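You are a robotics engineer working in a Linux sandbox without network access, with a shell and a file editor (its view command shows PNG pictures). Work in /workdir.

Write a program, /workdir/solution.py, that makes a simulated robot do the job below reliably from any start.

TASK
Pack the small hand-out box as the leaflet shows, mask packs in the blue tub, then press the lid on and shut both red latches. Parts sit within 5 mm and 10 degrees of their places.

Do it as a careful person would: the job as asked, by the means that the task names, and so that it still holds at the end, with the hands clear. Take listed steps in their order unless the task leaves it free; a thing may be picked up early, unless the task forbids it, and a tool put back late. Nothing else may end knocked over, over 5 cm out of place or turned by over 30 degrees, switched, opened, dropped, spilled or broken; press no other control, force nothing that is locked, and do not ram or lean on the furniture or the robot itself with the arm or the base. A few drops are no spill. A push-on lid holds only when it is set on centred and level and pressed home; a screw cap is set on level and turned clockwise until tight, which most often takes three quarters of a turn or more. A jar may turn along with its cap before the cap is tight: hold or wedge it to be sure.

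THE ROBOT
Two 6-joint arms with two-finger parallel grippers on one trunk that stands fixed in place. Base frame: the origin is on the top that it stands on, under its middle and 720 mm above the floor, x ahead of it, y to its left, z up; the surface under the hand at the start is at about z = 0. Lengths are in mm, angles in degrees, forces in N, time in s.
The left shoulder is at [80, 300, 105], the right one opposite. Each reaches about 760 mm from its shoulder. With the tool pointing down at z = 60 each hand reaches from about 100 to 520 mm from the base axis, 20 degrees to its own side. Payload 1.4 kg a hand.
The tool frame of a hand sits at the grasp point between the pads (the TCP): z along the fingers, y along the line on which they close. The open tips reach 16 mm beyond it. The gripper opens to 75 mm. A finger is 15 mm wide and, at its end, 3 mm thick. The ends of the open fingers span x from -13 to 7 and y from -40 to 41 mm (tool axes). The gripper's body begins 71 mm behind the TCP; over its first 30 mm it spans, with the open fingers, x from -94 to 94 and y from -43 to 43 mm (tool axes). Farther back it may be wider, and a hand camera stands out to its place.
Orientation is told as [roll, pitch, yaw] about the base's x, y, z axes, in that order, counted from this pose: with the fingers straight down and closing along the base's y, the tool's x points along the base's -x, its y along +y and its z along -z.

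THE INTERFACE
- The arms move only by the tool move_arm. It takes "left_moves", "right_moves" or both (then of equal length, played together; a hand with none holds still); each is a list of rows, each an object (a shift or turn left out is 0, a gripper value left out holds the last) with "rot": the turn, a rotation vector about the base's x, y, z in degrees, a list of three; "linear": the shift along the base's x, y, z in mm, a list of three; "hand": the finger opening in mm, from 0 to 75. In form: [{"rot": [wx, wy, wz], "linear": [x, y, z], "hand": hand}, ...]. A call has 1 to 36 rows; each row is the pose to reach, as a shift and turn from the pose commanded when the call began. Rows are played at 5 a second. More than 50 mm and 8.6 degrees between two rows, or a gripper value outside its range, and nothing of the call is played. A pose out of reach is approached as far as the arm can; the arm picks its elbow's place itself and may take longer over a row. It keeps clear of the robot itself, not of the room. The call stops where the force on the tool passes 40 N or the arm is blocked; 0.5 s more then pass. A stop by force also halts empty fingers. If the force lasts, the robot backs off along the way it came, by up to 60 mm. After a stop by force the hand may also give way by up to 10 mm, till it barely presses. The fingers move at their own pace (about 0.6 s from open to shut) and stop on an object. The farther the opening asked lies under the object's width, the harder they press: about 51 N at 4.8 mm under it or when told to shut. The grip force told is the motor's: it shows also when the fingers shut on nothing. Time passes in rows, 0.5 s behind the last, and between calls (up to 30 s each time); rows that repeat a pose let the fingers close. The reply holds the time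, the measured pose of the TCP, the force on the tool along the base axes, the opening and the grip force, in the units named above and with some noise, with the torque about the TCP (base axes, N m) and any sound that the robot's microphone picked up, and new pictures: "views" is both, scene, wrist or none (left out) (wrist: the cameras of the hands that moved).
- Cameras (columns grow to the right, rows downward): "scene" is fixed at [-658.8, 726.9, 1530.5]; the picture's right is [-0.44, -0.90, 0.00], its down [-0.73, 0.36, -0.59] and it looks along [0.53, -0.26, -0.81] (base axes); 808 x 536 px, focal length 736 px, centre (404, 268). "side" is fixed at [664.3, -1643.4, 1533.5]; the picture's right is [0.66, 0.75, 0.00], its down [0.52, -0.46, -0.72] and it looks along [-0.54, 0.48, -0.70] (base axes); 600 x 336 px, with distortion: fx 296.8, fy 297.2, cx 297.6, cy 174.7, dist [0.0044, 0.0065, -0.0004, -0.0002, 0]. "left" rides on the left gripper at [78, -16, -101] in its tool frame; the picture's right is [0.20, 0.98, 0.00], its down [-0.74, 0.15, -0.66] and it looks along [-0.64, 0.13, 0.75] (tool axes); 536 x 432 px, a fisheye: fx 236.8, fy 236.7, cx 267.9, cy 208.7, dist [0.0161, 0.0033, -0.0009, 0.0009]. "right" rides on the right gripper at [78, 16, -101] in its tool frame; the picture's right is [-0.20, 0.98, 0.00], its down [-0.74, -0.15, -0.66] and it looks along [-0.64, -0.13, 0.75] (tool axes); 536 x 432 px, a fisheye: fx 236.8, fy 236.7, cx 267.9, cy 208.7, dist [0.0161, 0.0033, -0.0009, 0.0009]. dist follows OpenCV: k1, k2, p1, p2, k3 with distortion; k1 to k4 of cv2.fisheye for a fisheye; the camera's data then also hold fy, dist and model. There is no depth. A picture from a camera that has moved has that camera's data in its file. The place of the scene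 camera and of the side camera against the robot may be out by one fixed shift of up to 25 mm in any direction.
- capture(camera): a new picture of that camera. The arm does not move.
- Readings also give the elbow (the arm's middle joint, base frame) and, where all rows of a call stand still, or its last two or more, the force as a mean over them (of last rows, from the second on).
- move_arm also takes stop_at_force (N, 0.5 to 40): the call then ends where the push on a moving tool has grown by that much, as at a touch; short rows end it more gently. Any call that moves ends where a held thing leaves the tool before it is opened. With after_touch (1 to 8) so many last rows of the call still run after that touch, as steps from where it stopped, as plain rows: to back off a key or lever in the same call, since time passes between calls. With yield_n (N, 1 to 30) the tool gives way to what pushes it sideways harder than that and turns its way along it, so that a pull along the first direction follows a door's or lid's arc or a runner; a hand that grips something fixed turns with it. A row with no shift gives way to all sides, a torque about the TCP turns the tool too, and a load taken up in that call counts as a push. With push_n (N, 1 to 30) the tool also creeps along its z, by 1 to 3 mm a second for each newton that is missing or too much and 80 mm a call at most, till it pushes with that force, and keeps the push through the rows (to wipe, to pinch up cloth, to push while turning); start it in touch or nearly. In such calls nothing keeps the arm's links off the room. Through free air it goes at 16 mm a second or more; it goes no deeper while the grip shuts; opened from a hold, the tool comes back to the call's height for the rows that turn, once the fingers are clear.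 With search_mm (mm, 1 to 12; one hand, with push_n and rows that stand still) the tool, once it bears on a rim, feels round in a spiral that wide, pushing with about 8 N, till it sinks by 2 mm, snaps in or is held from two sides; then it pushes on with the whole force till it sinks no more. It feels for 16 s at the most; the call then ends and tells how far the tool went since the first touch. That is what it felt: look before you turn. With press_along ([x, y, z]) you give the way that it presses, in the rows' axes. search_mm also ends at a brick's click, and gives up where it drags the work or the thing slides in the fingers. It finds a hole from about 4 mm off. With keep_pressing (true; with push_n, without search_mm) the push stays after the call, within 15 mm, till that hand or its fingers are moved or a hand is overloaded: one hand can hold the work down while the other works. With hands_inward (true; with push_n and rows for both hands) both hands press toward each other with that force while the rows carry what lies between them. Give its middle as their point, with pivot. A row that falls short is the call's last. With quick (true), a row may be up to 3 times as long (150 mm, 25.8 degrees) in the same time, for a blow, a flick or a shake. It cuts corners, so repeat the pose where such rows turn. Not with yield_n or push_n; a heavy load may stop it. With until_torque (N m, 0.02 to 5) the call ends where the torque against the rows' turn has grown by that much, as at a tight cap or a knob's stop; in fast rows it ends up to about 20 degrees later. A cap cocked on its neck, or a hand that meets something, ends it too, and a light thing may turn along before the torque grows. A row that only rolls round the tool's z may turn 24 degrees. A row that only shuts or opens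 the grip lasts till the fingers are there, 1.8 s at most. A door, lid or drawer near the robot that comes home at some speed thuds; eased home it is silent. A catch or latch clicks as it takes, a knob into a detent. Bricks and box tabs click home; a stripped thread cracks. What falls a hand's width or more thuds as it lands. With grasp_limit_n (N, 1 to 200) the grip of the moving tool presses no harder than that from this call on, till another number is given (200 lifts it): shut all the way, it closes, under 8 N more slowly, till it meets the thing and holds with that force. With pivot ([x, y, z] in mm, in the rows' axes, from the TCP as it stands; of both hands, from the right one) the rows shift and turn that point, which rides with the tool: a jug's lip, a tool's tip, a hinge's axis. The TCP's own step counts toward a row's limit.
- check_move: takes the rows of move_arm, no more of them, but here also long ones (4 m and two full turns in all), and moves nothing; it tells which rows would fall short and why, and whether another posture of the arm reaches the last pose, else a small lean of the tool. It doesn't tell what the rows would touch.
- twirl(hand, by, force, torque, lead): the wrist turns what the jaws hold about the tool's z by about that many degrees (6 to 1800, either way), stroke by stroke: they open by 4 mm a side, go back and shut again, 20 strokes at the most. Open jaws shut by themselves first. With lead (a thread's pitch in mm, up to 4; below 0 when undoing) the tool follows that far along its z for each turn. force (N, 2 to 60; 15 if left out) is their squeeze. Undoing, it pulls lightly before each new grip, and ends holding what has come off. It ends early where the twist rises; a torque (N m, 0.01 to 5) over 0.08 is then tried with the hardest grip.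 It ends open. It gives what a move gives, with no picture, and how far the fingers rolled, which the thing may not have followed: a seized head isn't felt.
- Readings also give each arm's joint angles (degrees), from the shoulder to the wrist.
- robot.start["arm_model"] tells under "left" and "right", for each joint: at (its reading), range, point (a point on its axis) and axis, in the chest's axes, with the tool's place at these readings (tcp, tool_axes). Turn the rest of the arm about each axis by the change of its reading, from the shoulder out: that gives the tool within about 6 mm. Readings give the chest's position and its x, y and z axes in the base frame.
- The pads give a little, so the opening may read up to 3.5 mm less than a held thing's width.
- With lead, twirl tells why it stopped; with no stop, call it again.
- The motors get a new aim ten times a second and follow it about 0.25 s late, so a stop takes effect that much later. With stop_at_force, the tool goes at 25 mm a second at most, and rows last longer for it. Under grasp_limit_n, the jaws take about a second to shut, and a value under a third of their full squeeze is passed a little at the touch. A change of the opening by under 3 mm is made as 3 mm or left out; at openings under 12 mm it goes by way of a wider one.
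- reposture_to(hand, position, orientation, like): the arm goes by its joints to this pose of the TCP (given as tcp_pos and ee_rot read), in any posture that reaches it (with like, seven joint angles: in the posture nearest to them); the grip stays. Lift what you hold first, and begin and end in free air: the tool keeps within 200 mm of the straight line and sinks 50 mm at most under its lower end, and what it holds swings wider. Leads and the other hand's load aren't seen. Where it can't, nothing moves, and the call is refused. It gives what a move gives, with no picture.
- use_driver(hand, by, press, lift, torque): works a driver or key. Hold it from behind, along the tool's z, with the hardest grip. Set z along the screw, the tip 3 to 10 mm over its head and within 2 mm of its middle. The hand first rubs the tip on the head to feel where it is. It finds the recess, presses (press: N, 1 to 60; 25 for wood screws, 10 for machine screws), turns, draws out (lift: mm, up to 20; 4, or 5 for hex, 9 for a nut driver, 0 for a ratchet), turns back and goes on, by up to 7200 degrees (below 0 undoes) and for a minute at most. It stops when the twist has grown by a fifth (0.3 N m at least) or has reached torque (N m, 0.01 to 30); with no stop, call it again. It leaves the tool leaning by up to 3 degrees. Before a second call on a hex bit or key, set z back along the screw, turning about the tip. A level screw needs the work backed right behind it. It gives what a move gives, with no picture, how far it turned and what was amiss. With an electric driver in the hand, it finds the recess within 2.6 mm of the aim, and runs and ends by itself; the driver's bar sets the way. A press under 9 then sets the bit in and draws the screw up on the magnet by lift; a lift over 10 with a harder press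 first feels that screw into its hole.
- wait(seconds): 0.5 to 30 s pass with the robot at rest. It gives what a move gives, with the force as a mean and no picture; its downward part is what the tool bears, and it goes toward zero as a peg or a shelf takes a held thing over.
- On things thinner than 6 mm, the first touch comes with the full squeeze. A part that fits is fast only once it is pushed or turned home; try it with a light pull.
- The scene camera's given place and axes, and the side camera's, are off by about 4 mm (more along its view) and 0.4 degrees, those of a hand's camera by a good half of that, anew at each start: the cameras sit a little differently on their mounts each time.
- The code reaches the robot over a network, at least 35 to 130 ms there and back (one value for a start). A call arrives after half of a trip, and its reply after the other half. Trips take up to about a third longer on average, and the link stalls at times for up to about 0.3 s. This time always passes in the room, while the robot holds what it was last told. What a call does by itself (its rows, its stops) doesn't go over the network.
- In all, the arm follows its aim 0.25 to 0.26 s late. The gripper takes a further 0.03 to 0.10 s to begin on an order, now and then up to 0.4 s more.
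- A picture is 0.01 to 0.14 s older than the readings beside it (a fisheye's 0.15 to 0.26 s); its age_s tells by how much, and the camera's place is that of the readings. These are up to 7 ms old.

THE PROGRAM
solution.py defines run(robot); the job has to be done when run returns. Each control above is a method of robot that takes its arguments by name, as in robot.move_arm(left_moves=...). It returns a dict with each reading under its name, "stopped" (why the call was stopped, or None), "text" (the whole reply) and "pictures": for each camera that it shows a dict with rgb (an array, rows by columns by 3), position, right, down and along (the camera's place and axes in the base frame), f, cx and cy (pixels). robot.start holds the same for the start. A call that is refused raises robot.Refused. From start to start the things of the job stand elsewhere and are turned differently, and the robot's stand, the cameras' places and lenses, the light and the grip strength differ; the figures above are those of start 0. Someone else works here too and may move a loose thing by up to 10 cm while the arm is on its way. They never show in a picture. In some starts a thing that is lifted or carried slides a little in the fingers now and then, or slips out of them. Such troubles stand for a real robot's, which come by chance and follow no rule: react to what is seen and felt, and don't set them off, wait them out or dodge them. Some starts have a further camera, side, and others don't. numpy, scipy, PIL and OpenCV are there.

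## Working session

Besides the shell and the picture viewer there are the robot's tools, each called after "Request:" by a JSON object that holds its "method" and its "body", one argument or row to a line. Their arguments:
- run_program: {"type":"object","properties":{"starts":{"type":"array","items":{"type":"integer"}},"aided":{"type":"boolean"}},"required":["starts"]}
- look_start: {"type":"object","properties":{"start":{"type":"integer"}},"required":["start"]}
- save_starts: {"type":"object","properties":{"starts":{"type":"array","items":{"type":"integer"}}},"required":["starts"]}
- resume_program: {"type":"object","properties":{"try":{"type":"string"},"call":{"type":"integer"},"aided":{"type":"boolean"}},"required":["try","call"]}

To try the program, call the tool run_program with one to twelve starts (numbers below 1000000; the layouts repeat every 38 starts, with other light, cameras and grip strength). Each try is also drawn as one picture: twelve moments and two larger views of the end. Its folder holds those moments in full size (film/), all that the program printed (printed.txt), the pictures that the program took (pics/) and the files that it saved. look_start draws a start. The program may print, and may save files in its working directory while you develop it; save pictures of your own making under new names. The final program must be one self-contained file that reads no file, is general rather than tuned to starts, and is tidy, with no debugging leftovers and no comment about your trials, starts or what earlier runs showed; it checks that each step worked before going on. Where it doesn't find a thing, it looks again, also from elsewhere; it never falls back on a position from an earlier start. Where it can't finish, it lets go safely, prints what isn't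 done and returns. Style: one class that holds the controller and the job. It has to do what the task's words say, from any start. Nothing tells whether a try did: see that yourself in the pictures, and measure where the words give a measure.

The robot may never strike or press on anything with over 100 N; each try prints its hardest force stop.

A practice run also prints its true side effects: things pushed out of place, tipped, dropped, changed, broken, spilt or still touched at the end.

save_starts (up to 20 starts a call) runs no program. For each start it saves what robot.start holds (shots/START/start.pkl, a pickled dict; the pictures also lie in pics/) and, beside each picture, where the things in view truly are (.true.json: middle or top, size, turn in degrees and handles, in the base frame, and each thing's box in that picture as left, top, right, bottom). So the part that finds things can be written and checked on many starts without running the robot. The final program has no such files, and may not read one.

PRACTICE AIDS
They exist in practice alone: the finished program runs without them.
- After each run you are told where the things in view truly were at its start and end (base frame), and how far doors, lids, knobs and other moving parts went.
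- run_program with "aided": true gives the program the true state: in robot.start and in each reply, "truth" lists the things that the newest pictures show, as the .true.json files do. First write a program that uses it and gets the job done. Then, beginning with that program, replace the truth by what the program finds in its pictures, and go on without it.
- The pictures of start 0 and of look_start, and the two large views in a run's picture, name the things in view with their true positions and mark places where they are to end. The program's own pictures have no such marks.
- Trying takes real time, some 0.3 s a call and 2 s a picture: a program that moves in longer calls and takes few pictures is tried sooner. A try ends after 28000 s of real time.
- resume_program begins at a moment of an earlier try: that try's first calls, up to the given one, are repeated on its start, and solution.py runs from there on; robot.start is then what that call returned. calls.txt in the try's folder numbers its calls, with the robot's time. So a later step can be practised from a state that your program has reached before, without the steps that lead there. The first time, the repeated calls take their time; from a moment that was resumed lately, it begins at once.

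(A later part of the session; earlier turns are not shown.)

View /workdir/v/a.png

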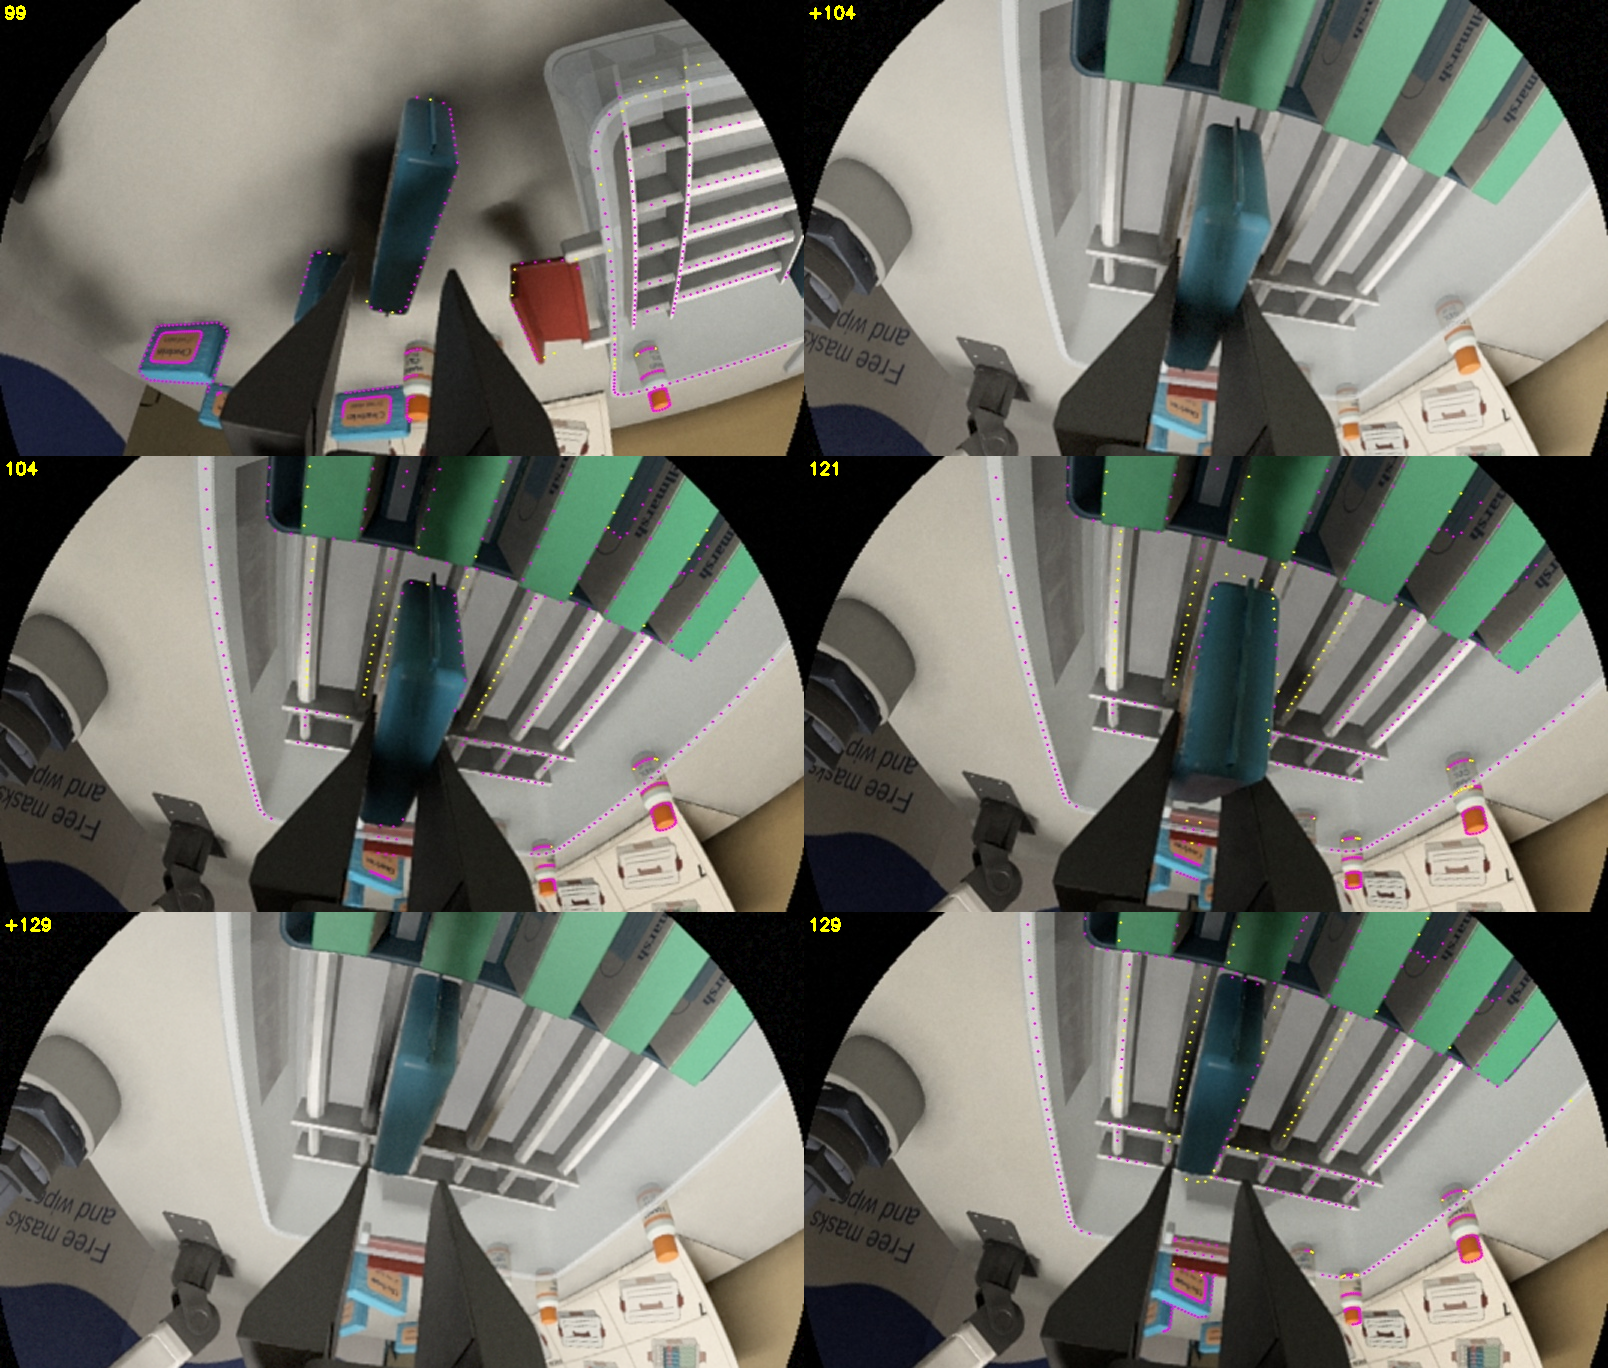

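```bash
cd /workdir/dev; wc -l *.py; cat core.py; cat shapes.py
```

```text
    20 a.py
    27 ba0.py
   122 ba1.py
    11 build.py
    33 cam.py
   150 core.py
    79 devrun.py
    27 err1.py
    29 ex1.py
   181 find.py
    17 fing.py
    48 geo.py
    60 gfit.py
   367 job.py
    62 kin.py
    24 lg.py
     9 lk.py
   301 plan.py
    48 replay.py
    14 run1.py
    19 run2.py
    51 run3.py
   418 see.py
    88 shapes.py
    29 t1.py
    21 t2.py
    29 t3.py
    12 t4.py
    18 t5.py
    11 t6.py
    46 tv.py
    69 vis.py
    39 vw.py
  2479 total
import cv2
import numpy as np
from scipy.spatial.transform import Rotation

# ---------------------------------------------------------------- poses (mm, degrees)

DOWN = np.diag([-1.0, 1.0, -1.0])
UP = np.array([0.0, 0.0, 1.0])


def rx(a):
    c, s = np.cos(np.radians(a)), np.sin(np.radians(a))
    return np.array([[1, 0, 0], [0, c, -s], [0, s, c]])


def ry(a):
    c, s = np.cos(np.radians(a)), np.sin(np.radians(a))
    return np.array([[c, 0, s], [0, 1, 0], [-s, 0, c]])


def rz(a):
    c, s = np.cos(np.radians(a)), np.sin(np.radians(a))
    return np.array([[c, -s, 0], [s, c, 0], [0, 0, 1]])


def rotv(v):
    return cv2.Rodrigues(np.radians(np.asarray(v, float)))[0]


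def vec(R):
    return np.degrees(Rotation.from_matrix(R).as_rotvec())


def pose(p=(0, 0, 0), R=None):
    T = np.eye(4)
    T[:3, 3] = p
    if R is not None:
        T[:3, :3] = R
    return T


def flat(x, y, yaw, z=0.0):
    return pose((x, y, z), rz(yaw))


def inv(T):
    return pose(-T[:3, :3].T @ T[:3, 3], T[:3, :3].T)


def apply(T, P):
    return np.asarray(P, float) @ T[:3, :3].T + T[:3, 3]


def nudge(T, d):
    """T shifted by d[:3] and turned about its own origin by d[3:], along the outer axes."""
    return pose(T[:3, 3] + d[:3], rotv(d[3:]) @ T[:3, :3])


def gap(A, B):
    """The nudge that takes B to A."""
    return np.r_[A[:3, 3] - B[:3, 3], vec(A[:3, :3] @ B[:3, :3].T)]


def raised(T, dz):
    return pose(UP * dz) @ T


def heading(T):
    return np.degrees(np.arctan2(T[1, 0], T[0, 0]))


def wrap(a, period=360.0):
    return (a + period / 2) % period - period / 2


def norm(v):
    return np.linalg.norm(v, axis=-1)


def unit(v):
    return v / (norm(v)[..., None] + 1e-9)


# ---------------------------------------------------------------- the arms

SIDE = {'left': 1.0, 'right': -1.0}
LOW = np.array([-148.0, -88, 22, -88, 2, -118])
HIGH = np.array([173.0, 118, 175, 88, 178, 118])
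UPPER, FORE, WRIST, HAND, CRANK = 264.0, (245.0, 60.0), 74.0, 166.3, 44.0


def shoulder(hand):
    return np.array([60.0, 300 * SIDE[hand], 105.0])


def chain(hand, q):
    """Joint points, joint axes and the tool's pose at the joint angles q."""
    s = SIDE[hand]
    R1 = rz(-s * q[0])
    R2, R3, R4 = R1 @ ry(q[1]), R1 @ ry(q[1] + q[2] - 90), R1 @ ry(q[1] + q[2] + q[3] - 180)
    R5 = R4 @ rx(s * (q[4] - 90))
    R = R5 @ rz(s * q[5]) @ DOWN
    p1 = shoulder(hand)
    p2 = p1 + R1[:, 0] * 20
    p3 = p2 + R2[:, 2] * UPPER
    p4 = p3 + R3[:, 0] * FORE[0] + R3[:, 2] * FORE[1]
    p5 = p4 - R4[:, 2] * WRIST
    axes = [-s * UP, R1[:, 1], R1[:, 1], R1[:, 1], s * R4[:, 0], s * R5[:, 2]]
    return np.array([p1, p2, p3, p4, p5, p5]), np.array(axes), pose(p5 + R[:, 2] * HAND + R[:, 0] * CRANK, R)


def fk(hand, q):
    return chain(hand, q)[2]


def ik(hand, T):
    """Joint angles for one or many tool poses, elbow up. Beyond the arm's length the elbow comes out straight."""
    s, R = SIDE[hand], T[..., :3, :3]
    x, y, z = np.moveaxis(T[..., :3, 3] - R[..., 2] * HAND - R[..., 0] * CRANK - shoulder(hand), -1, 0)
    yaw, M = np.arctan2(y, x), R * np.diag(DOWN)
    ahead = np.cos(yaw) * M[..., 0, 2] + np.sin(yaw) * M[..., 1, 2]
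    across = np.cos(yaw)[..., None] * M[..., 1, :] - np.sin(yaw)[..., None] * M[..., 0, :]
    pitch = np.arctan2(ahead, M[..., 2, 2])
    r, z = np.hypot(x, y) - 20 + WRIST * np.sin(pitch), z + WRIST * np.cos(pitch)
    d, f = np.hypot(r, z), np.hypot(*FORE)
    lean = np.arctan2(r, z) - np.arccos(np.clip((UPPER ** 2 + d * d - f * f) / (2 * UPPER * d), -1, 1))
    fore = np.arctan2(FORE[1], FORE[0]) - np.arctan2(z - UPPER * np.cos(lean), r - UPPER * np.sin(lean))
    roll, turn = np.arcsin(np.clip(-across[..., 2], -1, 1)), np.arctan2(across[..., 0], across[..., 1])
    return np.degrees(np.stack([-s * yaw, lean, fore - lean, pitch - fore, s * roll, s * turn], -1)) + (0, 0, 90, 90, 90, 0)


def margin(q):
    """Degrees left to the nearest end of a joint's range."""
    return np.minimum(q - LOW, HIGH - q).min(-1)


def polar(hand, out, r, z, pitch=0.0, turn=0.0):
    """A tool pose told from an arm's foot: bearing and turn count outward, pitch counts inward."""
    s = SIDE[hand]
    R = rz(s * out)
    return pose(shoulder(hand) * (1, 1, 0) + R[:, 0] * r + UP * z, R @ ry(pitch) @ rz(s * turn) @ DOWN)


def read_pose(reply, hand):
    R = Rotation.from_euler('xyz', reply[hand + '_ee_rot'], degrees=True).as_matrix()
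    return pose(reply[hand + '_tcp_pos'], R @ DOWN)


def other(hand):
    return 'left' if hand == 'right' else 'right'
from core import *

# ---------------------------------------------------------------- shapes

GREY, GREEN, BLUE, ORANGE, RED, DARK, LIGHT = range(7)


def rounded(l, w, r, z, n=4):
    a = np.radians(np.linspace(0, 90, n))
    q = np.c_[l - r + r * np.cos(a), w - r + r * np.sin(a)]
    q = np.vstack([q, q[::-1] * (-1, 1), -q, q[::-1] * (1, -1)])
    return np.c_[q, np.full(len(q), float(z))]


def ring(r, z):
    return rounded(r, r, r, z, 6)


def slab(x0, x1, y0, y1, z0, z1):
    return np.array([[x0, y0, z0], [x1, y1, z1]], float)


def corners(b):
    return np.array([[x, y, z] for x in b[:, 0] for y in b[:, 1] for z in b[:, 2]])


# A mark is a colour, a half width, points and, for print on a side, the axes along which that side faces outward.

def outline(colour, *points, facing=None):
    """A convex body that is seen as a patch of one colour."""
    return colour, 0.0, np.vstack(points).astype(float), facing


def line(half, *points, colour=GREY, facing=None):
    """A bright strip along a polyline."""
    return colour, half, np.vstack(points).astype(float), facing


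G = dict(br=13.1, ma=22.7, mb=20.2, mc=41.9, md=48.6, me=1.8, mf=14.5, wa=30.2, wb=16.7, wc=28.6, ba=9.9, bb=34.0, xa=-20.6, xb=87.2, xc=119.3, wz=28.2, rx=146.7, ry=105.0, rz=73.9, rr=13.8, pitch=34, ribz=19.8, ribz2=23.3, wl=45.7, ww=10.0, wr=4.0, wh=57.5, capr=8.7, capz=50.5, bh=65.4, tl=55.5, tw=94.5, tr=6, tbl=52.9, tbw=92.4, tz=18.0, th=41.9, mw=8.5, ml=49.6, hx=158, hz=59, px=184.5, pz=51.7, lx=190.0, lz=68.3, lw=33.8, lw2=29.6, ll=154, lwid=111, lh=6, lr=16, s1=40.8, s2=76.6, sl=121.8, sh=8.0, hl=58.4, hw=7.3, hz0=28.8, hz1=33.8, sw=7.7, hi=50.7, hb=7, f0=2.6, f1=7.3, f2=24, fz=16.5, fk=-9)
def marks(G):
    g = type('g', (), G)
    ribs = np.arange(-2.5, 3) * g.pitch
    latch = np.array([[x, s * y, z] for x, y, z in ((g.hx, g.lw, g.hz), (g.px, g.lw, g.pz), (g.lx, g.lw2, g.lz)) for s in (1, -1)])
    r = g.wr
    return {
    'box': [line(2.3, rounded(g.rx, g.ry, g.rr, g.rz), (g.rx, g.ry - g.rr, g.rz))] + [line(1.5, (x, -92, g.wz), (x, 92, g.wz)) for x in (g.xa, g.xb, g.xc)]
        + [line(3.5, (-12, y, g.ribz), (78, y, g.ribz)) for y in ribs] + [line(2.5, (95, y, g.ribz2), (111, y, g.ribz2)) for y in ribs]
        + [outline(RED, latch * (s, 1, 1)) for s in (1, -1)],
    'tub': [outline(DARK, rounded(g.tl, g.tw, g.tr, g.th), rounded(g.tbl, g.tbw, g.tr, 0))] + [line(4, (-40, y, g.tz), (40, y, g.tz)) for y in ribs],
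    'mask': [outline(GREEN, rounded(g.ml, g.mw, 0.1, 56, 2))] + [outline(BLUE, corners(slab(-g.ma, g.ma, y, y, g.mb, g.mc)), facing=(0, 1, 0)) for y in (-9, 9)]
        + [outline(GREEN, corners(slab(-g.md, g.md, y, y, g.me, g.mf)), facing=(0, 1, 0)) for y in (-9, 9)],
    'wipes': [outline(BLUE, *[rounded(g.wl - i, g.ww - i, r - i + 0.5, z, 3) for i, z in ((r, 0), (0, r), (0, g.wh - r), (r, g.wh))])]
        + [outline(ORANGE, rounded(g.wa, g.wb, 6, y, 3)[:, [0, 2, 1]] + (0, 0, g.wc), facing=(0, 1, 0)) for y in (-10.5, 10.5)],
    'bottle': [outline(ORANGE, ring(g.capr, g.capz), ring(g.capr, g.bh))] + [line(1.8, ring(g.br, z), (g.br, 0, z), colour=ORANGE, facing=(1, 1, 0)) for z in (g.ba, g.bb)],
    'lid': [outline(RED, corners(slab(-g.hl, g.hl, -g.hw, g.hw, g.hz0, g.hz1)))]
        + [outline(RED, corners(slab(s * g.hi, s * g.hl, -g.hw, g.hw, g.hb, g.hz0))) for s in (1, -1)]
        + [outline(LIGHT, corners(slab(-g.sl, g.sl, y - g.sw, y + g.sw, g.sh, g.sh))) for y in (-g.s2, -g.s1, g.s1, g.s2)],
    'fingers': [(DARK, -1.0, np.array([(5.1, -18.9, -42), (3.5, -6.3, -9), (4.3, -1.9, 16), (4.3, 1.9, 16), (3.5, 6.3, -9), (5.1, 18.9, -42)]), None)],
    }
MARKS = marks(G)
RIBS = np.arange(-2.5, 3) * 34.0
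SLOTS = np.arange(-2, 3) * 34.0
SOLIDS = {
    'box': [slab(-122 + 100, -19, -97, 97, 0, 28), slab(85.7, 88.7, -97, 97, 0, 28), slab(117.8, 120.8, -97, 97, 0, 28)]
        + [slab(-20, 120, y - 3.5, y + 3.5, 0, 22) for y in RIBS] + [slab(157, 191, -35, 35, 51, 70), slab(-191, -157, -35, 35, 51, 70)],
    'tub': [slab(-56, -52, -95, 95, 0, 44), slab(52, 56, -95, 95, 0, 44), slab(-56, 56, -95, -91, 0, 44), slab(-56, 56, 91, 95, 0, 44)]
        + [slab(-53, 53, y - 4.5, y + 4.5, 0, 19) for y in RIBS],
    'mask': [slab(-50, 50, -9, 9, 0, 56)],
    'wipes': [slab(-48, 48, -10.5, 10.5, 0, 56)],
    'bottle': [slab(-12, 12, -12, 12, 0, 45), slab(-8.5, 8.5, -8.5, 8.5, 45, 66)],
    'lid': [slab(-59, 59, -7.5, 7.5, 27, 35), slab(-59, -51, -7.5, 7.5, 8, 27), slab(51, 59, -7.5, 7.5, 8, 27)],
    'fingers': [slab(0, 0, 0, 0, 0, 0)],
}
CLEAR_SOLIDS = {
    'box': [slab(-150, -141, -107, 107, 0, 75), slab(141, 150, -107, 107, 0, 75), slab(-150, 150, -107, -99, 0, 75), slab(-150, 150, 99, 107, 0, 75)],
    'lid': [slab(-153, 153, -111, 111, 0, 10)],
}
BOUNDS = {kind: np.array([np.min(SOLIDS[kind] + CLEAR_SOLIDS.get(kind, []), (0, 1)), np.max(SOLIDS[kind] + CLEAR_SOLIDS.get(kind, []), (0, 1))])
          for kind in SOLIDS}
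BOUNDS['box'] = slab(-150, 150, -107, 107, 0, 75)
# A finger's sections: place along the tool, back edge, thickness.
FINGER = ((16.5, -10, 2.8), (-9, -31, 7), (-38, -65, 18), (-54, -94, 24))


def finger(width, side, part):
    """Corners of one of the three convex pieces of a finger, in tool axes."""
    return np.array([[x, side * (width / 2 + y), z] for z, back, thick in FINGER[part:part + 2]
                     for x in (7.5, back) for y in (0, thick)])
```

```bash
cd /workdir/dev; cat see.py
```

```text
from shapes import *

# ---------------------------------------------------------------- pictures

ROWS = 304


def hull(V, eye):
    """Those of the points V that make their outline as seen from eye, in order."""
    d = unit(V.mean(0) - eye)
    u = unit(np.cross(d, (0.31, 0.52, 0.8)))
    Q = (V - eye) @ np.column_stack([u, np.cross(d, u), d])
    order = cv2.convexHull((1000 * Q[:, :2] / np.maximum(Q[:, 2:], 1)).astype(np.float32), returnPoints=False).ravel()
    return np.r_[order, order[0]]


def spread(V, order, step):
    """Evenly spaced places along a polyline: the two ends of each one's segment and its share of it."""
    a, b = order[:-1], order[1:]
    length = norm(V[b] - V[a])
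    run = np.r_[0, np.cumsum(length)]
    n = max(1, int(run[-1] / step))
    s = (np.arange(n) + 0.5) * run[-1] / n
    k = np.searchsorted(run, s) - 1
    return a[k], b[k], ((s - run[k]) / length[k])[:, None]


def sample(image, uv):
    uv = uv.astype(np.float32)
    if uv.ndim == 2:
        return sample(image, uv[:, None])[:, 0]
    return cv2.remap(image, uv[..., 0], uv[..., 1], cv2.INTER_LINEAR, borderMode=cv2.BORDER_CONSTANT)


def ramp(x, low, high):
    return np.clip((x - low) / (high - low), 0, 1)


class Shot:
    """A hand camera's picture: its lens, its colour maps and the arm's readings."""

    def __init__(self, hand, reply):
        pic = reply['pictures'][hand]
        self.hand, self.width = hand, reply[hand + '_width']
        self.q = ik(hand, read_pose(reply, hand))
        self.focal, self.centre = np.array([pic['f'], pic['fy']]), np.array([pic['cx'], pic['cy']])
        self.dist = np.r_[np.array(pic['dist'])[::-1], 1]
        self.rgb = pic['rgb'][:ROWS]
        self.slack = np.zeros(6)
        self.T = self.tool = self.clear = self.maps = self.patches = None

    def pixels(self, Q):
        r = np.hypot(Q[..., 0], Q[..., 1]) + 1e-9
        angle = np.arctan2(r, Q[..., 2])
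        bent = angle * np.polyval(self.dist, np.minimum(angle * angle, 2.5))
        return Q[..., :2] * (bent / r)[..., None] * self.focal + self.centre

    def project(self, P):
        return self.pixels((P - self.T[:3, 3]) @ self.T[:3, :3])

    def sees(self, uv):
        return sample(self.clear, uv) > 0.9

    def mask_hand(self):
        """Marks the pixels that lie in the lens's circle and not on the hand."""
        hidden = np.zeros(self.rgb.shape[:2], np.uint8)
        eye = apply(inv(self.tool), self.T[:3, 3])
        for V in [finger(self.width, s, k) for s in (1, -1) for k in range(3)] + [corners(slab(-90, 10, -48, 48, -75, -60))]:
            a, b, f = spread(V, hull(V, eye), 2.0)
            cv2.fillPoly(hidden, [self.project(apply(self.tool, V[a] + (V[b] - V[a]) * f)).astype(np.int32)], 1)
        clear = np.zeros_like(hidden)
        cv2.circle(clear, tuple(self.centre.astype(int)), 260, 1, -1)
        clear[:2] = clear[-2:] = 0
        self.clear = (clear * (1 - cv2.dilate(hidden, np.ones((9, 9), np.uint8)))).astype(np.float32)

    def table_colours(self):
        x, y = np.meshgrid(np.arange(100, 520, 12.0), np.arange(-450, 600, 12.0))
        uv = self.project(np.c_[x.ravel(), y.ravel(), np.zeros(x.size)])
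        uv = uv[self.sees(uv)]
        return sample(cv2.blur(self.rgb, (3, 3)), uv).astype(float) if len(uv) else np.zeros((0, 3))

    def develop(self, tint):
        """Contrast maps to find edges in, and maps of how much each pixel looks like each kind of thing."""
        image = cv2.GaussianBlur(self.rgb.astype(np.float32), (0, 0), 0.7) / tint.astype(np.float32)
        level = np.percentile(image.mean(2)[self.clear > 0], 75)
        R, G, B = cv2.split(image / np.float32(level))
        Y = (R + G + B) / 3
        near, wide = cv2.GaussianBlur(Y, (0, 0), 3) + 0.1, cv2.GaussianBlur(Y, (0, 0), 10) + 0.1
        self.maps = [Y / wide, (G - R - 2 * np.maximum(B - G, 0)) / near, (B - R) / near, (R - B) / near, (R - G) / near,
                     -Y / wide, 3 * Y / wide]
        self.tones = np.dstack([R, G, B]) / near[..., None]
        u, v = (R - G) / (Y + 0.05), (G - B) / (Y + 0.05)
        blue = ramp(-u, 0.08, 0.22) * ramp(-v, 0.03, 0.13)
        self.hues = {GREEN: ramp(-u, 0.15, 0.35) * ramp(v, 0, 0.12), BLUE: blue, DARK: blue,
                     ORANGE: ramp(u, 0.25, 0.45) * ramp(v, 0.17, 0.32), RED: ramp(u, 0.35, 0.65) * ramp(-v, -0.3, -0.17)}
        lights = {GREEN: ramp(Y, 0.15, 0.3), BLUE: ramp(Y, 0.4, 0.6), DARK: ramp(-Y, -0.65, -0.45), ORANGE: ramp(Y, 0.25, 0.45), RED: 1}
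        self.patches = {colour: self.hues[colour] * light for colour, light in lights.items()}

    def contrast(self, colour, uv, n, half, offsets):
        """How much each offset along n looks like the end of a patch of that colour or, with a half width, like a bright strip."""
        def at(o):
            return uv[:, None] + n[:, None] * o[..., None]

        def fall(image, o):
            return sample(image, at(o - 0.8)) - sample(image, at(o + 0.8))

        offsets, image = np.broadcast_to(offsets, (len(uv), len(offsets))), self.maps[colour]
        if half.max() > 0:
            half = np.maximum(half, 1.2)[:, None]
            return np.sqrt(np.maximum(fall(image, offsets + half), 0) * np.maximum(-fall(image, offsets - half), 0))
        found = np.maximum(fall(image, offsets), 0)
        if colour in self.hues and colour != DARK:
            found += 0.35 * norm(fall(self.tones, offsets)) * sample(self.hues[colour], at(offsets - 2.2))
        return found


# ---------------------------------------------------------------- what is where

# An arm's errors: joint zeros, shift and tilt of its foot, the camera's mount, sag, joint gains.
ARM_SPREAD = np.array([1, 1, 1.2, 4, 3, 2.5] + [15, 10, 10, 0.7, 0.8] + [2.6, 2.6, 2.6, 0.25, 0.25, 0.25] + [0.1, 0.1, 0.35] + [0.006] * 6)
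ARM_MEAN = np.array([0, 0.4, -0.6, 0, 0, 0] + [0, 0, -2, 0, -0.7] + [0, 0, 0, -0.1, -0.2, 0] + [-0.03, 0.03, 0.3]
                    + [-0.004, -0.001, 0.006, -0.002, 0.005, -0.001])
# What changes in them from one posture to the next.
ARM_DRIFT = np.array([0.06, 0.06, 0.08, 0.15, 0.15, 0.15] + [0.4, 0.4, 0.3] + [0] * 17)
MOUNT = slice(11, 17)
NA = len(ARM_SPREAD)
SLACK = np.array([0.5, 0.5, 0.5, 0.15, 0.15, 0.15])
STANDING = np.array([12, 12, 0.3, 0.15, 0.15, 8])
EDGE_NOISE = 1.3


def joint_terms(q):
    """How each of the zeros, sags and gains bears on each joint."""
    lean, fore, pitch = np.radians([q[1], q[1] + q[2] - 90, q[1] + q[2] + q[3] - 180])
    wrist = -1.7 * np.sin(pitch)
    elbow = 4.9 * np.cos(fore - 0.24) + wrist
    sag = np.zeros((6, 3))
    sag[1, 0], sag[2, 1], sag[3, 2] = 8.5 * np.sin(lean) + elbow - 8.5, elbow - 5, wrist
    return np.hstack([np.eye(6), np.zeros((6, 11)), sag, np.diag(q - (0, 25, 73, 80, 90, 0))])


def pivoted(T, about):
    """The nudges of T for shifts and for turns about a point, as columns."""
    A = np.eye(6)
    A[:3, 3:] = np.radians(np.cross(np.eye(3), T[:3, 3] - about)).T
    return A


class Thing:
    """Something of the job. T is its pose in the base frame, or in the tool frame of its holder."""

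    def __init__(self, kind, T):
        self.kind, self.T = kind, T
        self.holder = self.grip = None
        self.packed = False
        self.marks, self.solids, self.clear_solids = MARKS[kind], SOLIDS[kind], CLEAR_SOLIDS.get(kind, [])
        self.bounds = BOUNDS[kind]


class Scene:
    """One joint estimate of the arms' errors and the things' poses, fitted to edges in the pictures."""

    def __init__(self, start):
        self.errors = {hand: ARM_MEAN for hand in SIDE}
        self.mount, self.tint, self.greys = {}, {}, {hand: [] for hand in SIDE}
        for hand in SIDE:
            pic = start['pictures'][hand]
            axes = Rotation.from_matrix(np.column_stack([pic['right'], pic['down'], pic['along']])).as_matrix()
            self.mount[hand] = inv(read_pose(start, hand)) @ pose(pic['position'], axes)
        self.things = []
        self.cov = np.diag(np.tile(ARM_SPREAD, 2) ** 2)
        for hand in SIDE:
            A = np.zeros((3, 2 * NA))
            A[:, self.columns(hand)] = self.sensitivity(hand, ik(hand, polar(hand, 0, 340, 130)), np.eye(4))[:3]
            A[:, self.columns(hand)[MOUNT]] = 0
            self.cov = np.linalg.inv(np.linalg.inv(self.cov) + A.T @ A / 5.0 ** 2)

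    def columns(self, what):
        if isinstance(what, str):
            return NA * list(SIDE).index(what) + np.arange(NA)
        return 2 * NA + 6 * self.things.index(what) + np.arange(6)

    def add(self, kind, T, spread_=STANDING):
        thing = Thing(kind, T)
        self.things.append(thing)
        self.cov = np.pad(self.cov, (0, 6))
        self.doubt(thing, spread_)
        return thing

    def remove(self, thing):
        columns = self.columns(thing)
        self.cov = np.delete(np.delete(self.cov, columns, 0), columns, 1)
        self.things.remove(thing)

    def doubt(self, what, by, anew=False):
        columns = self.columns(what)
        if anew:
            self.cov[columns] = self.cov[:, columns] = 0
        self.cov[columns, columns] += np.square(by)

    def loosen(self, things, by, about):
        """Allows that the things have moved as one, by a shift and a turn about a point."""
        A = np.zeros((len(self.cov), 6))
        for thing in things:
            A[self.columns(thing)] = pivoted(thing.T, about)
        self.cov = self.cov + (A * np.square(by)) @ A.T

    def foot(self, hand):
        e, at = self.errors[hand], pose(shoulder(hand))
        return nudge(at, np.r_[e[6:11], 0]) @ inv(at)

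    def true_pose(self, hand, q):
        """Where the tool really is when its joints read q."""
        return self.foot(hand) @ fk(hand, q + joint_terms(q) @ self.errors[hand])

    def joints_for(self, hand, T):
        """What the joints read when the tool really is at T."""
        true = ik(hand, inv(self.foot(hand)) @ T)
        return true - joint_terms(true - self.errors[hand][:6]) @ self.errors[hand]

    def sensitivity(self, hand, q, mount):
        """The nudge of a frame on the tool for each of the arm's errors."""
        terms = joint_terms(q)
        points, axes, tool = chain(hand, q + terms @ self.errors[hand])
        at, R = apply(tool, mount[:3, 3]), tool[:3, :3]
        A = np.vstack([np.radians(np.cross(axes, at - points)).T, axes.T]) @ terms
        A[:3, 6:9], A[3:5, 9:11] = np.eye(3), np.eye(2)
        A[:3, 9:11] = np.radians(np.cross(np.eye(3)[:2], at - points[0])).T
        A[:3, 11:14] = A[3:, 14:17] = R
        return A

    def aim(self, shot):
        shot.tool = nudge(self.true_pose(shot.hand, shot.q), shot.slack)
        shot.T = shot.tool @ nudge(self.mount[shot.hand], self.errors[shot.hand][MOUNT])

    def shot(self, hand, reply):
        shot = Shot(hand, reply)
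        self.aim(shot)
        shot.mask_hand()
        colours = shot.table_colours()
        colours = colours[(colours.min(1) > 50) & (colours.max(1) < 250)]
        self.greys[hand].append(colours[::4] / colours[::4].mean(1, keepdims=True))
        greys = np.vstack(self.greys[hand][:12])
        shot.develop(np.median(greys, 0) if len(greys) > 30 else np.ones(3))
        return shot

    def place(self, thing, shot):
        return shot.tool @ thing.T if thing.holder else thing.T

    def hidden(self, shot, P, owner=None):
        """Which of the points lie behind a solid thing."""
        eye, out = shot.T[:3, 3], np.zeros(len(P), bool)
        for thing in self.things:
            if thing.holder not in (None, shot.hand):
                continue
            back = inv(self.place(thing, shot))
            boxes, start = np.array(thing.solids), apply(back, eye)
            ray = apply(back, P) - start + 1e-6
            ends = (boxes[None] - start) / ray[:, None, None]
            enter, leave = ends.min(2).max(2), ends.max(2).min(2)
            last = 1 - np.where(owner == self.things.index(thing), 12, 1) / norm(ray)
            out |= ((enter < leave) & (leave > 0) & (enter < last[:, None])).any(1)
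        return out

    def edges(self, shot, things):
        """Points along the things' marks that the shot can show, with the direction across each mark."""
        eye, parts = shot.T[:3, 3], []
        for thing in things:
            T = self.place(thing, shot)
            local = apply(inv(T), eye)
            if thing.holder not in (None, shot.hand) or norm(local) > (800 if thing.kind == 'box' else 650):
                continue
            for k, (colour, half, V, facing) in enumerate(thing.marks):
                if half < 0 and shot.width > 1:
                    continue
                order = np.arange(len(V)) if half else hull(V, local)
                a, b, f = spread(V, order, 3.0 if colour == ORANGE or half < 0 else 6.0)
                P = V[a] + (V[b] - V[a]) * f
                across = unit(np.cross(V[b] - V[a], P - local))
                if np.sum(across * (P - V.mean(0))) < 0:
                    across = -across
                part = np.c_[P, apply(T, P), across @ T[:3, :3].T,
                             np.tile((self.things.index(thing), colour, half, k), (len(P), 1)), a, b, f]
                parts.append(part[np.sum(unit(P * facing) * unit(local - P), 1) > 0.36] if facing else part)
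        E = np.vstack(parts) if parts else np.zeros((0, 16))
        if len(E):
            E = E[shot.sees(shot.project(E[:, 3:6])) | (E[:, 11] < 0)]
        if len(E):
            E = E[~self.hidden(shot, E[:, 3:6], E[:, 9])]
        uv = shot.project(E[:, 3:6])
        step = shot.project(E[:, 3:6] + E[:, 6:9]) - uv
        return dict(local=E[:, :3], P=E[:, 3:6], across=E[:, 6:9], owner=E[:, 9].astype(int), colour=E[:, 10].astype(int),
                    uv=uv, n=unit(step), scale=norm(step), half=E[:, 11] * norm(step), mark=E[:, 12].astype(int), abf=E[:, 13:])

    def responses(self, shot, e, offsets):
        out = np.zeros((len(e['uv']), len(offsets)), np.float32)
        for colour, strip in set(zip(e['colour'], e['half'] > 0)):
            k = (e['colour'] == colour) & ((e['half'] > 0) == strip)
            out[k] = shot.contrast(colour, e['uv'][k], e['n'][k], e['half'][k], offsets)
        return out

    def measure(self, shot, things, reach):
        """Each edge point with how far off the picture shows it (pixels) and how clearly."""
        e = self.edges(shot, things)
        offsets = np.arange(-reach, reach + 0.1, 0.5)
        found = self.responses(shot, e, offsets)
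        rows, last = np.arange(len(found)), len(offsets) - 2
        k = np.clip(np.argmax(found * np.exp(-(offsets / reach) ** 2), 1), 1, last)
        for _ in range(2):
            k = np.clip(k + np.sign(found[rows, k + 1] - found[rows, k]).clip(0).astype(int) - (found[rows, k - 1] > found[rows, k]), 1, last)
        a, b, c = found[rows, k - 1], found[rows, k], found[rows, k + 1]
        e['off'] = offsets[k] + 0.5 * np.clip(0.5 * (a - c) / np.minimum(a - 2 * b + c, -1e-6), -1, 1)
        e['clarity'] = ramp(b, 0.025, np.where(e['colour'] == GREY, 0.08, 0.16)) * (b >= np.maximum(a, c))
        e['good'] = e['clarity'] * ramp(np.abs(e['off']) / np.maximum(e['scale'], 1.2), 1.6, 0.8)
        return e

    def slopes(self, e, about):
        """Pixels that each edge point moves across its mark for a nudge about a point."""
        g = e['across'] * e['scale'][:, None]
        return np.hstack([g, np.radians(np.cross(e['P'] - about, g))])

    def jacobian(self, shot, e):
        """Pixels that each edge point moves for each unknown; the last six columns are for the shot's own slack."""
        J = np.zeros((len(e['uv']), len(self.cov) + 6))
        arm = self.columns(shot.hand)
        J[:, arm] = -self.slopes(e, shot.T[:3, 3]) @ self.sensitivity(shot.hand, shot.q, self.mount[shot.hand])
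        J[:, -6:] = -self.slopes(e, shot.tool[:3, 3])
        for owner in np.unique(e['owner']):
            thing, k = self.things[owner], np.flatnonzero(e['owner'] == owner)
            slopes = self.slopes(e, self.place(thing, shot)[:3, 3])[k]
            if thing.holder:
                slopes = (slopes.reshape(-1, 3) @ shot.tool[:3, :3]).reshape(-1, 6)
                J[np.ix_(k, np.setdiff1d(np.arange(J.shape[1]), arm[MOUNT]))] = 0
            J[np.ix_(k, self.columns(thing))] = slopes
        return J

    def shift(self, step):
        for hand in SIDE:
            self.errors[hand] = self.errors[hand] + step[self.columns(hand)]
        for thing in self.things:
            thing.T = nudge(thing.T, step[self.columns(thing)])

    def state(self):
        return dict(self.errors), list(self.things), [thing.T for thing in self.things], self.cov.copy()

    def restore(self, state):
        self.errors, self.things, self.cov = dict(state[0]), list(state[1]), state[3].copy()
        for thing, T in zip(self.things, state[2]):
            thing.T = T

    def seek(self, shot, things):
        """Searches all that is still in doubt for the best match with one picture, and goes there."""
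        self.aim(shot)
        e = self.edges(shot, things)
        if len(e['uv']) < 12:
            return
        offsets = np.arange(-40, 40.1, 0.5)
        found = np.minimum(self.responses(shot, e, offsets), np.where(e['colour'] == GREY, 0.15, 0.4)[:, None])
        found = cv2.GaussianBlur(found, (0, 1), 2.5)
        found[:, [0, -1]] = 0
        L = np.linalg.cholesky(self.cov)
        U, S, V = (part[..., :8] if i < 2 else part[:8] for i, part in enumerate(np.linalg.svd(self.jacobian(shot, e)[:, :-6] @ L, False)))
        rng, rows = np.random.default_rng(0), np.arange(len(found))
        tries = np.vstack([np.zeros(8), rng.normal(size=(5000, 8))])
        for width in 0.55 ** np.arange(1, 8):
            at = np.clip(np.round(2 * (tries @ (U * S).T - offsets[0])).astype(int), 0, len(offsets) - 1)
            best = tries[np.argsort(0.05 * np.sum(tries ** 2, 1) - found[rows, at].sum(1))[:40]]
            tries = np.vstack([best, best[rng.integers(0, 40, 1500)] + rng.normal(size=(1500, 8)) * width])
        self.shift(L @ V.T @ best[0])
        self.aim(shot)

    def fit(self, shots, things, reaches=(5, 4, 3, 3), keep=True):
        """Draws the estimate toward the pictures. With keep, what they tell is also counted as known from now on."""
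        prior = np.linalg.inv(self.cov)
        n = len(prior)
        moved = np.concatenate([np.zeros(n)] + [shot.slack for shot in shots])
        for reach in reaches:
            H = np.zeros((len(moved), len(moved)))
            H[:n, :n], H[n:, n:] = prior, np.diag(np.tile(SLACK, len(shots)) ** -2)
            pull = -H @ moved
            for i, shot in enumerate(shots):
                self.aim(shot)
                e = shot.e = self.measure(shot, things, reach)
                J, k = self.jacobian(shot, e), np.r_[:n, n + 6 * i + np.arange(6)]
                weight = e['w'] = e['clarity'] / (1 + (e['off'] / (0.45 * reach)) ** 2) ** 2 / EDGE_NOISE ** 2
                H[np.ix_(k, k)] += J.T @ (J * weight[:, None])
                pull[k] += J.T @ (weight * e['off'])
            step = np.linalg.solve(H, pull)
            moved += step
            self.shift(step)
            for i, shot in enumerate(shots):
                shot.slack = moved[n + 6 * i:n + 6 * i + 6].copy()
                self.aim(shot)
        if keep:
            self.cov = np.linalg.inv(H)[:n, :n]

    def support(self, shots, thing):
        """The share of a thing's edge points that the pictures bear out, and how many of them they could show."""
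        found = [self.measure(shot, [thing], 3) for shot in shots]
        good = np.concatenate([e['good'] for e in found])
        return good.sum() / max(len(good), 1), len(good)

    def snap(self, shots, thing, axes, reaches=(8, 5, 3, 3)):
        """Draws one thing alone toward the pictures. The columns of axes are the nudges that it may take, each as large
        as is likely. Returns how much the pictures speak for the pose that it comes to."""
        moved = np.zeros(axes.shape[1])
        for reach in reaches:
            H, pull, evidence = np.eye(len(moved)), -moved, 0
            for shot in shots:
                e = self.measure(shot, [thing], reach)
                J = self.slopes(e, self.place(thing, shot)[:3, 3])
                J = (J.reshape(-1, 3) @ (shot.tool[:3, :3] if thing.holder else np.eye(3))).reshape(-1, 6) @ axes
                weight = e['clarity'] / (1 + (e['off'] / (0.45 * reach)) ** 2) ** 2 / EDGE_NOISE ** 2
                H, pull = H + J.T @ (J * weight[:, None]), pull + J.T @ (weight * e['off'])
                evidence += np.sum((e['good'] - 0.45) * np.minimum(e['scale'], 1.5))
            step = np.linalg.solve(H, pull)
            moved, thing.T = moved + step, nudge(thing.T, axes @ step)
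        return evidence - 0.5 * moved @ moved
```

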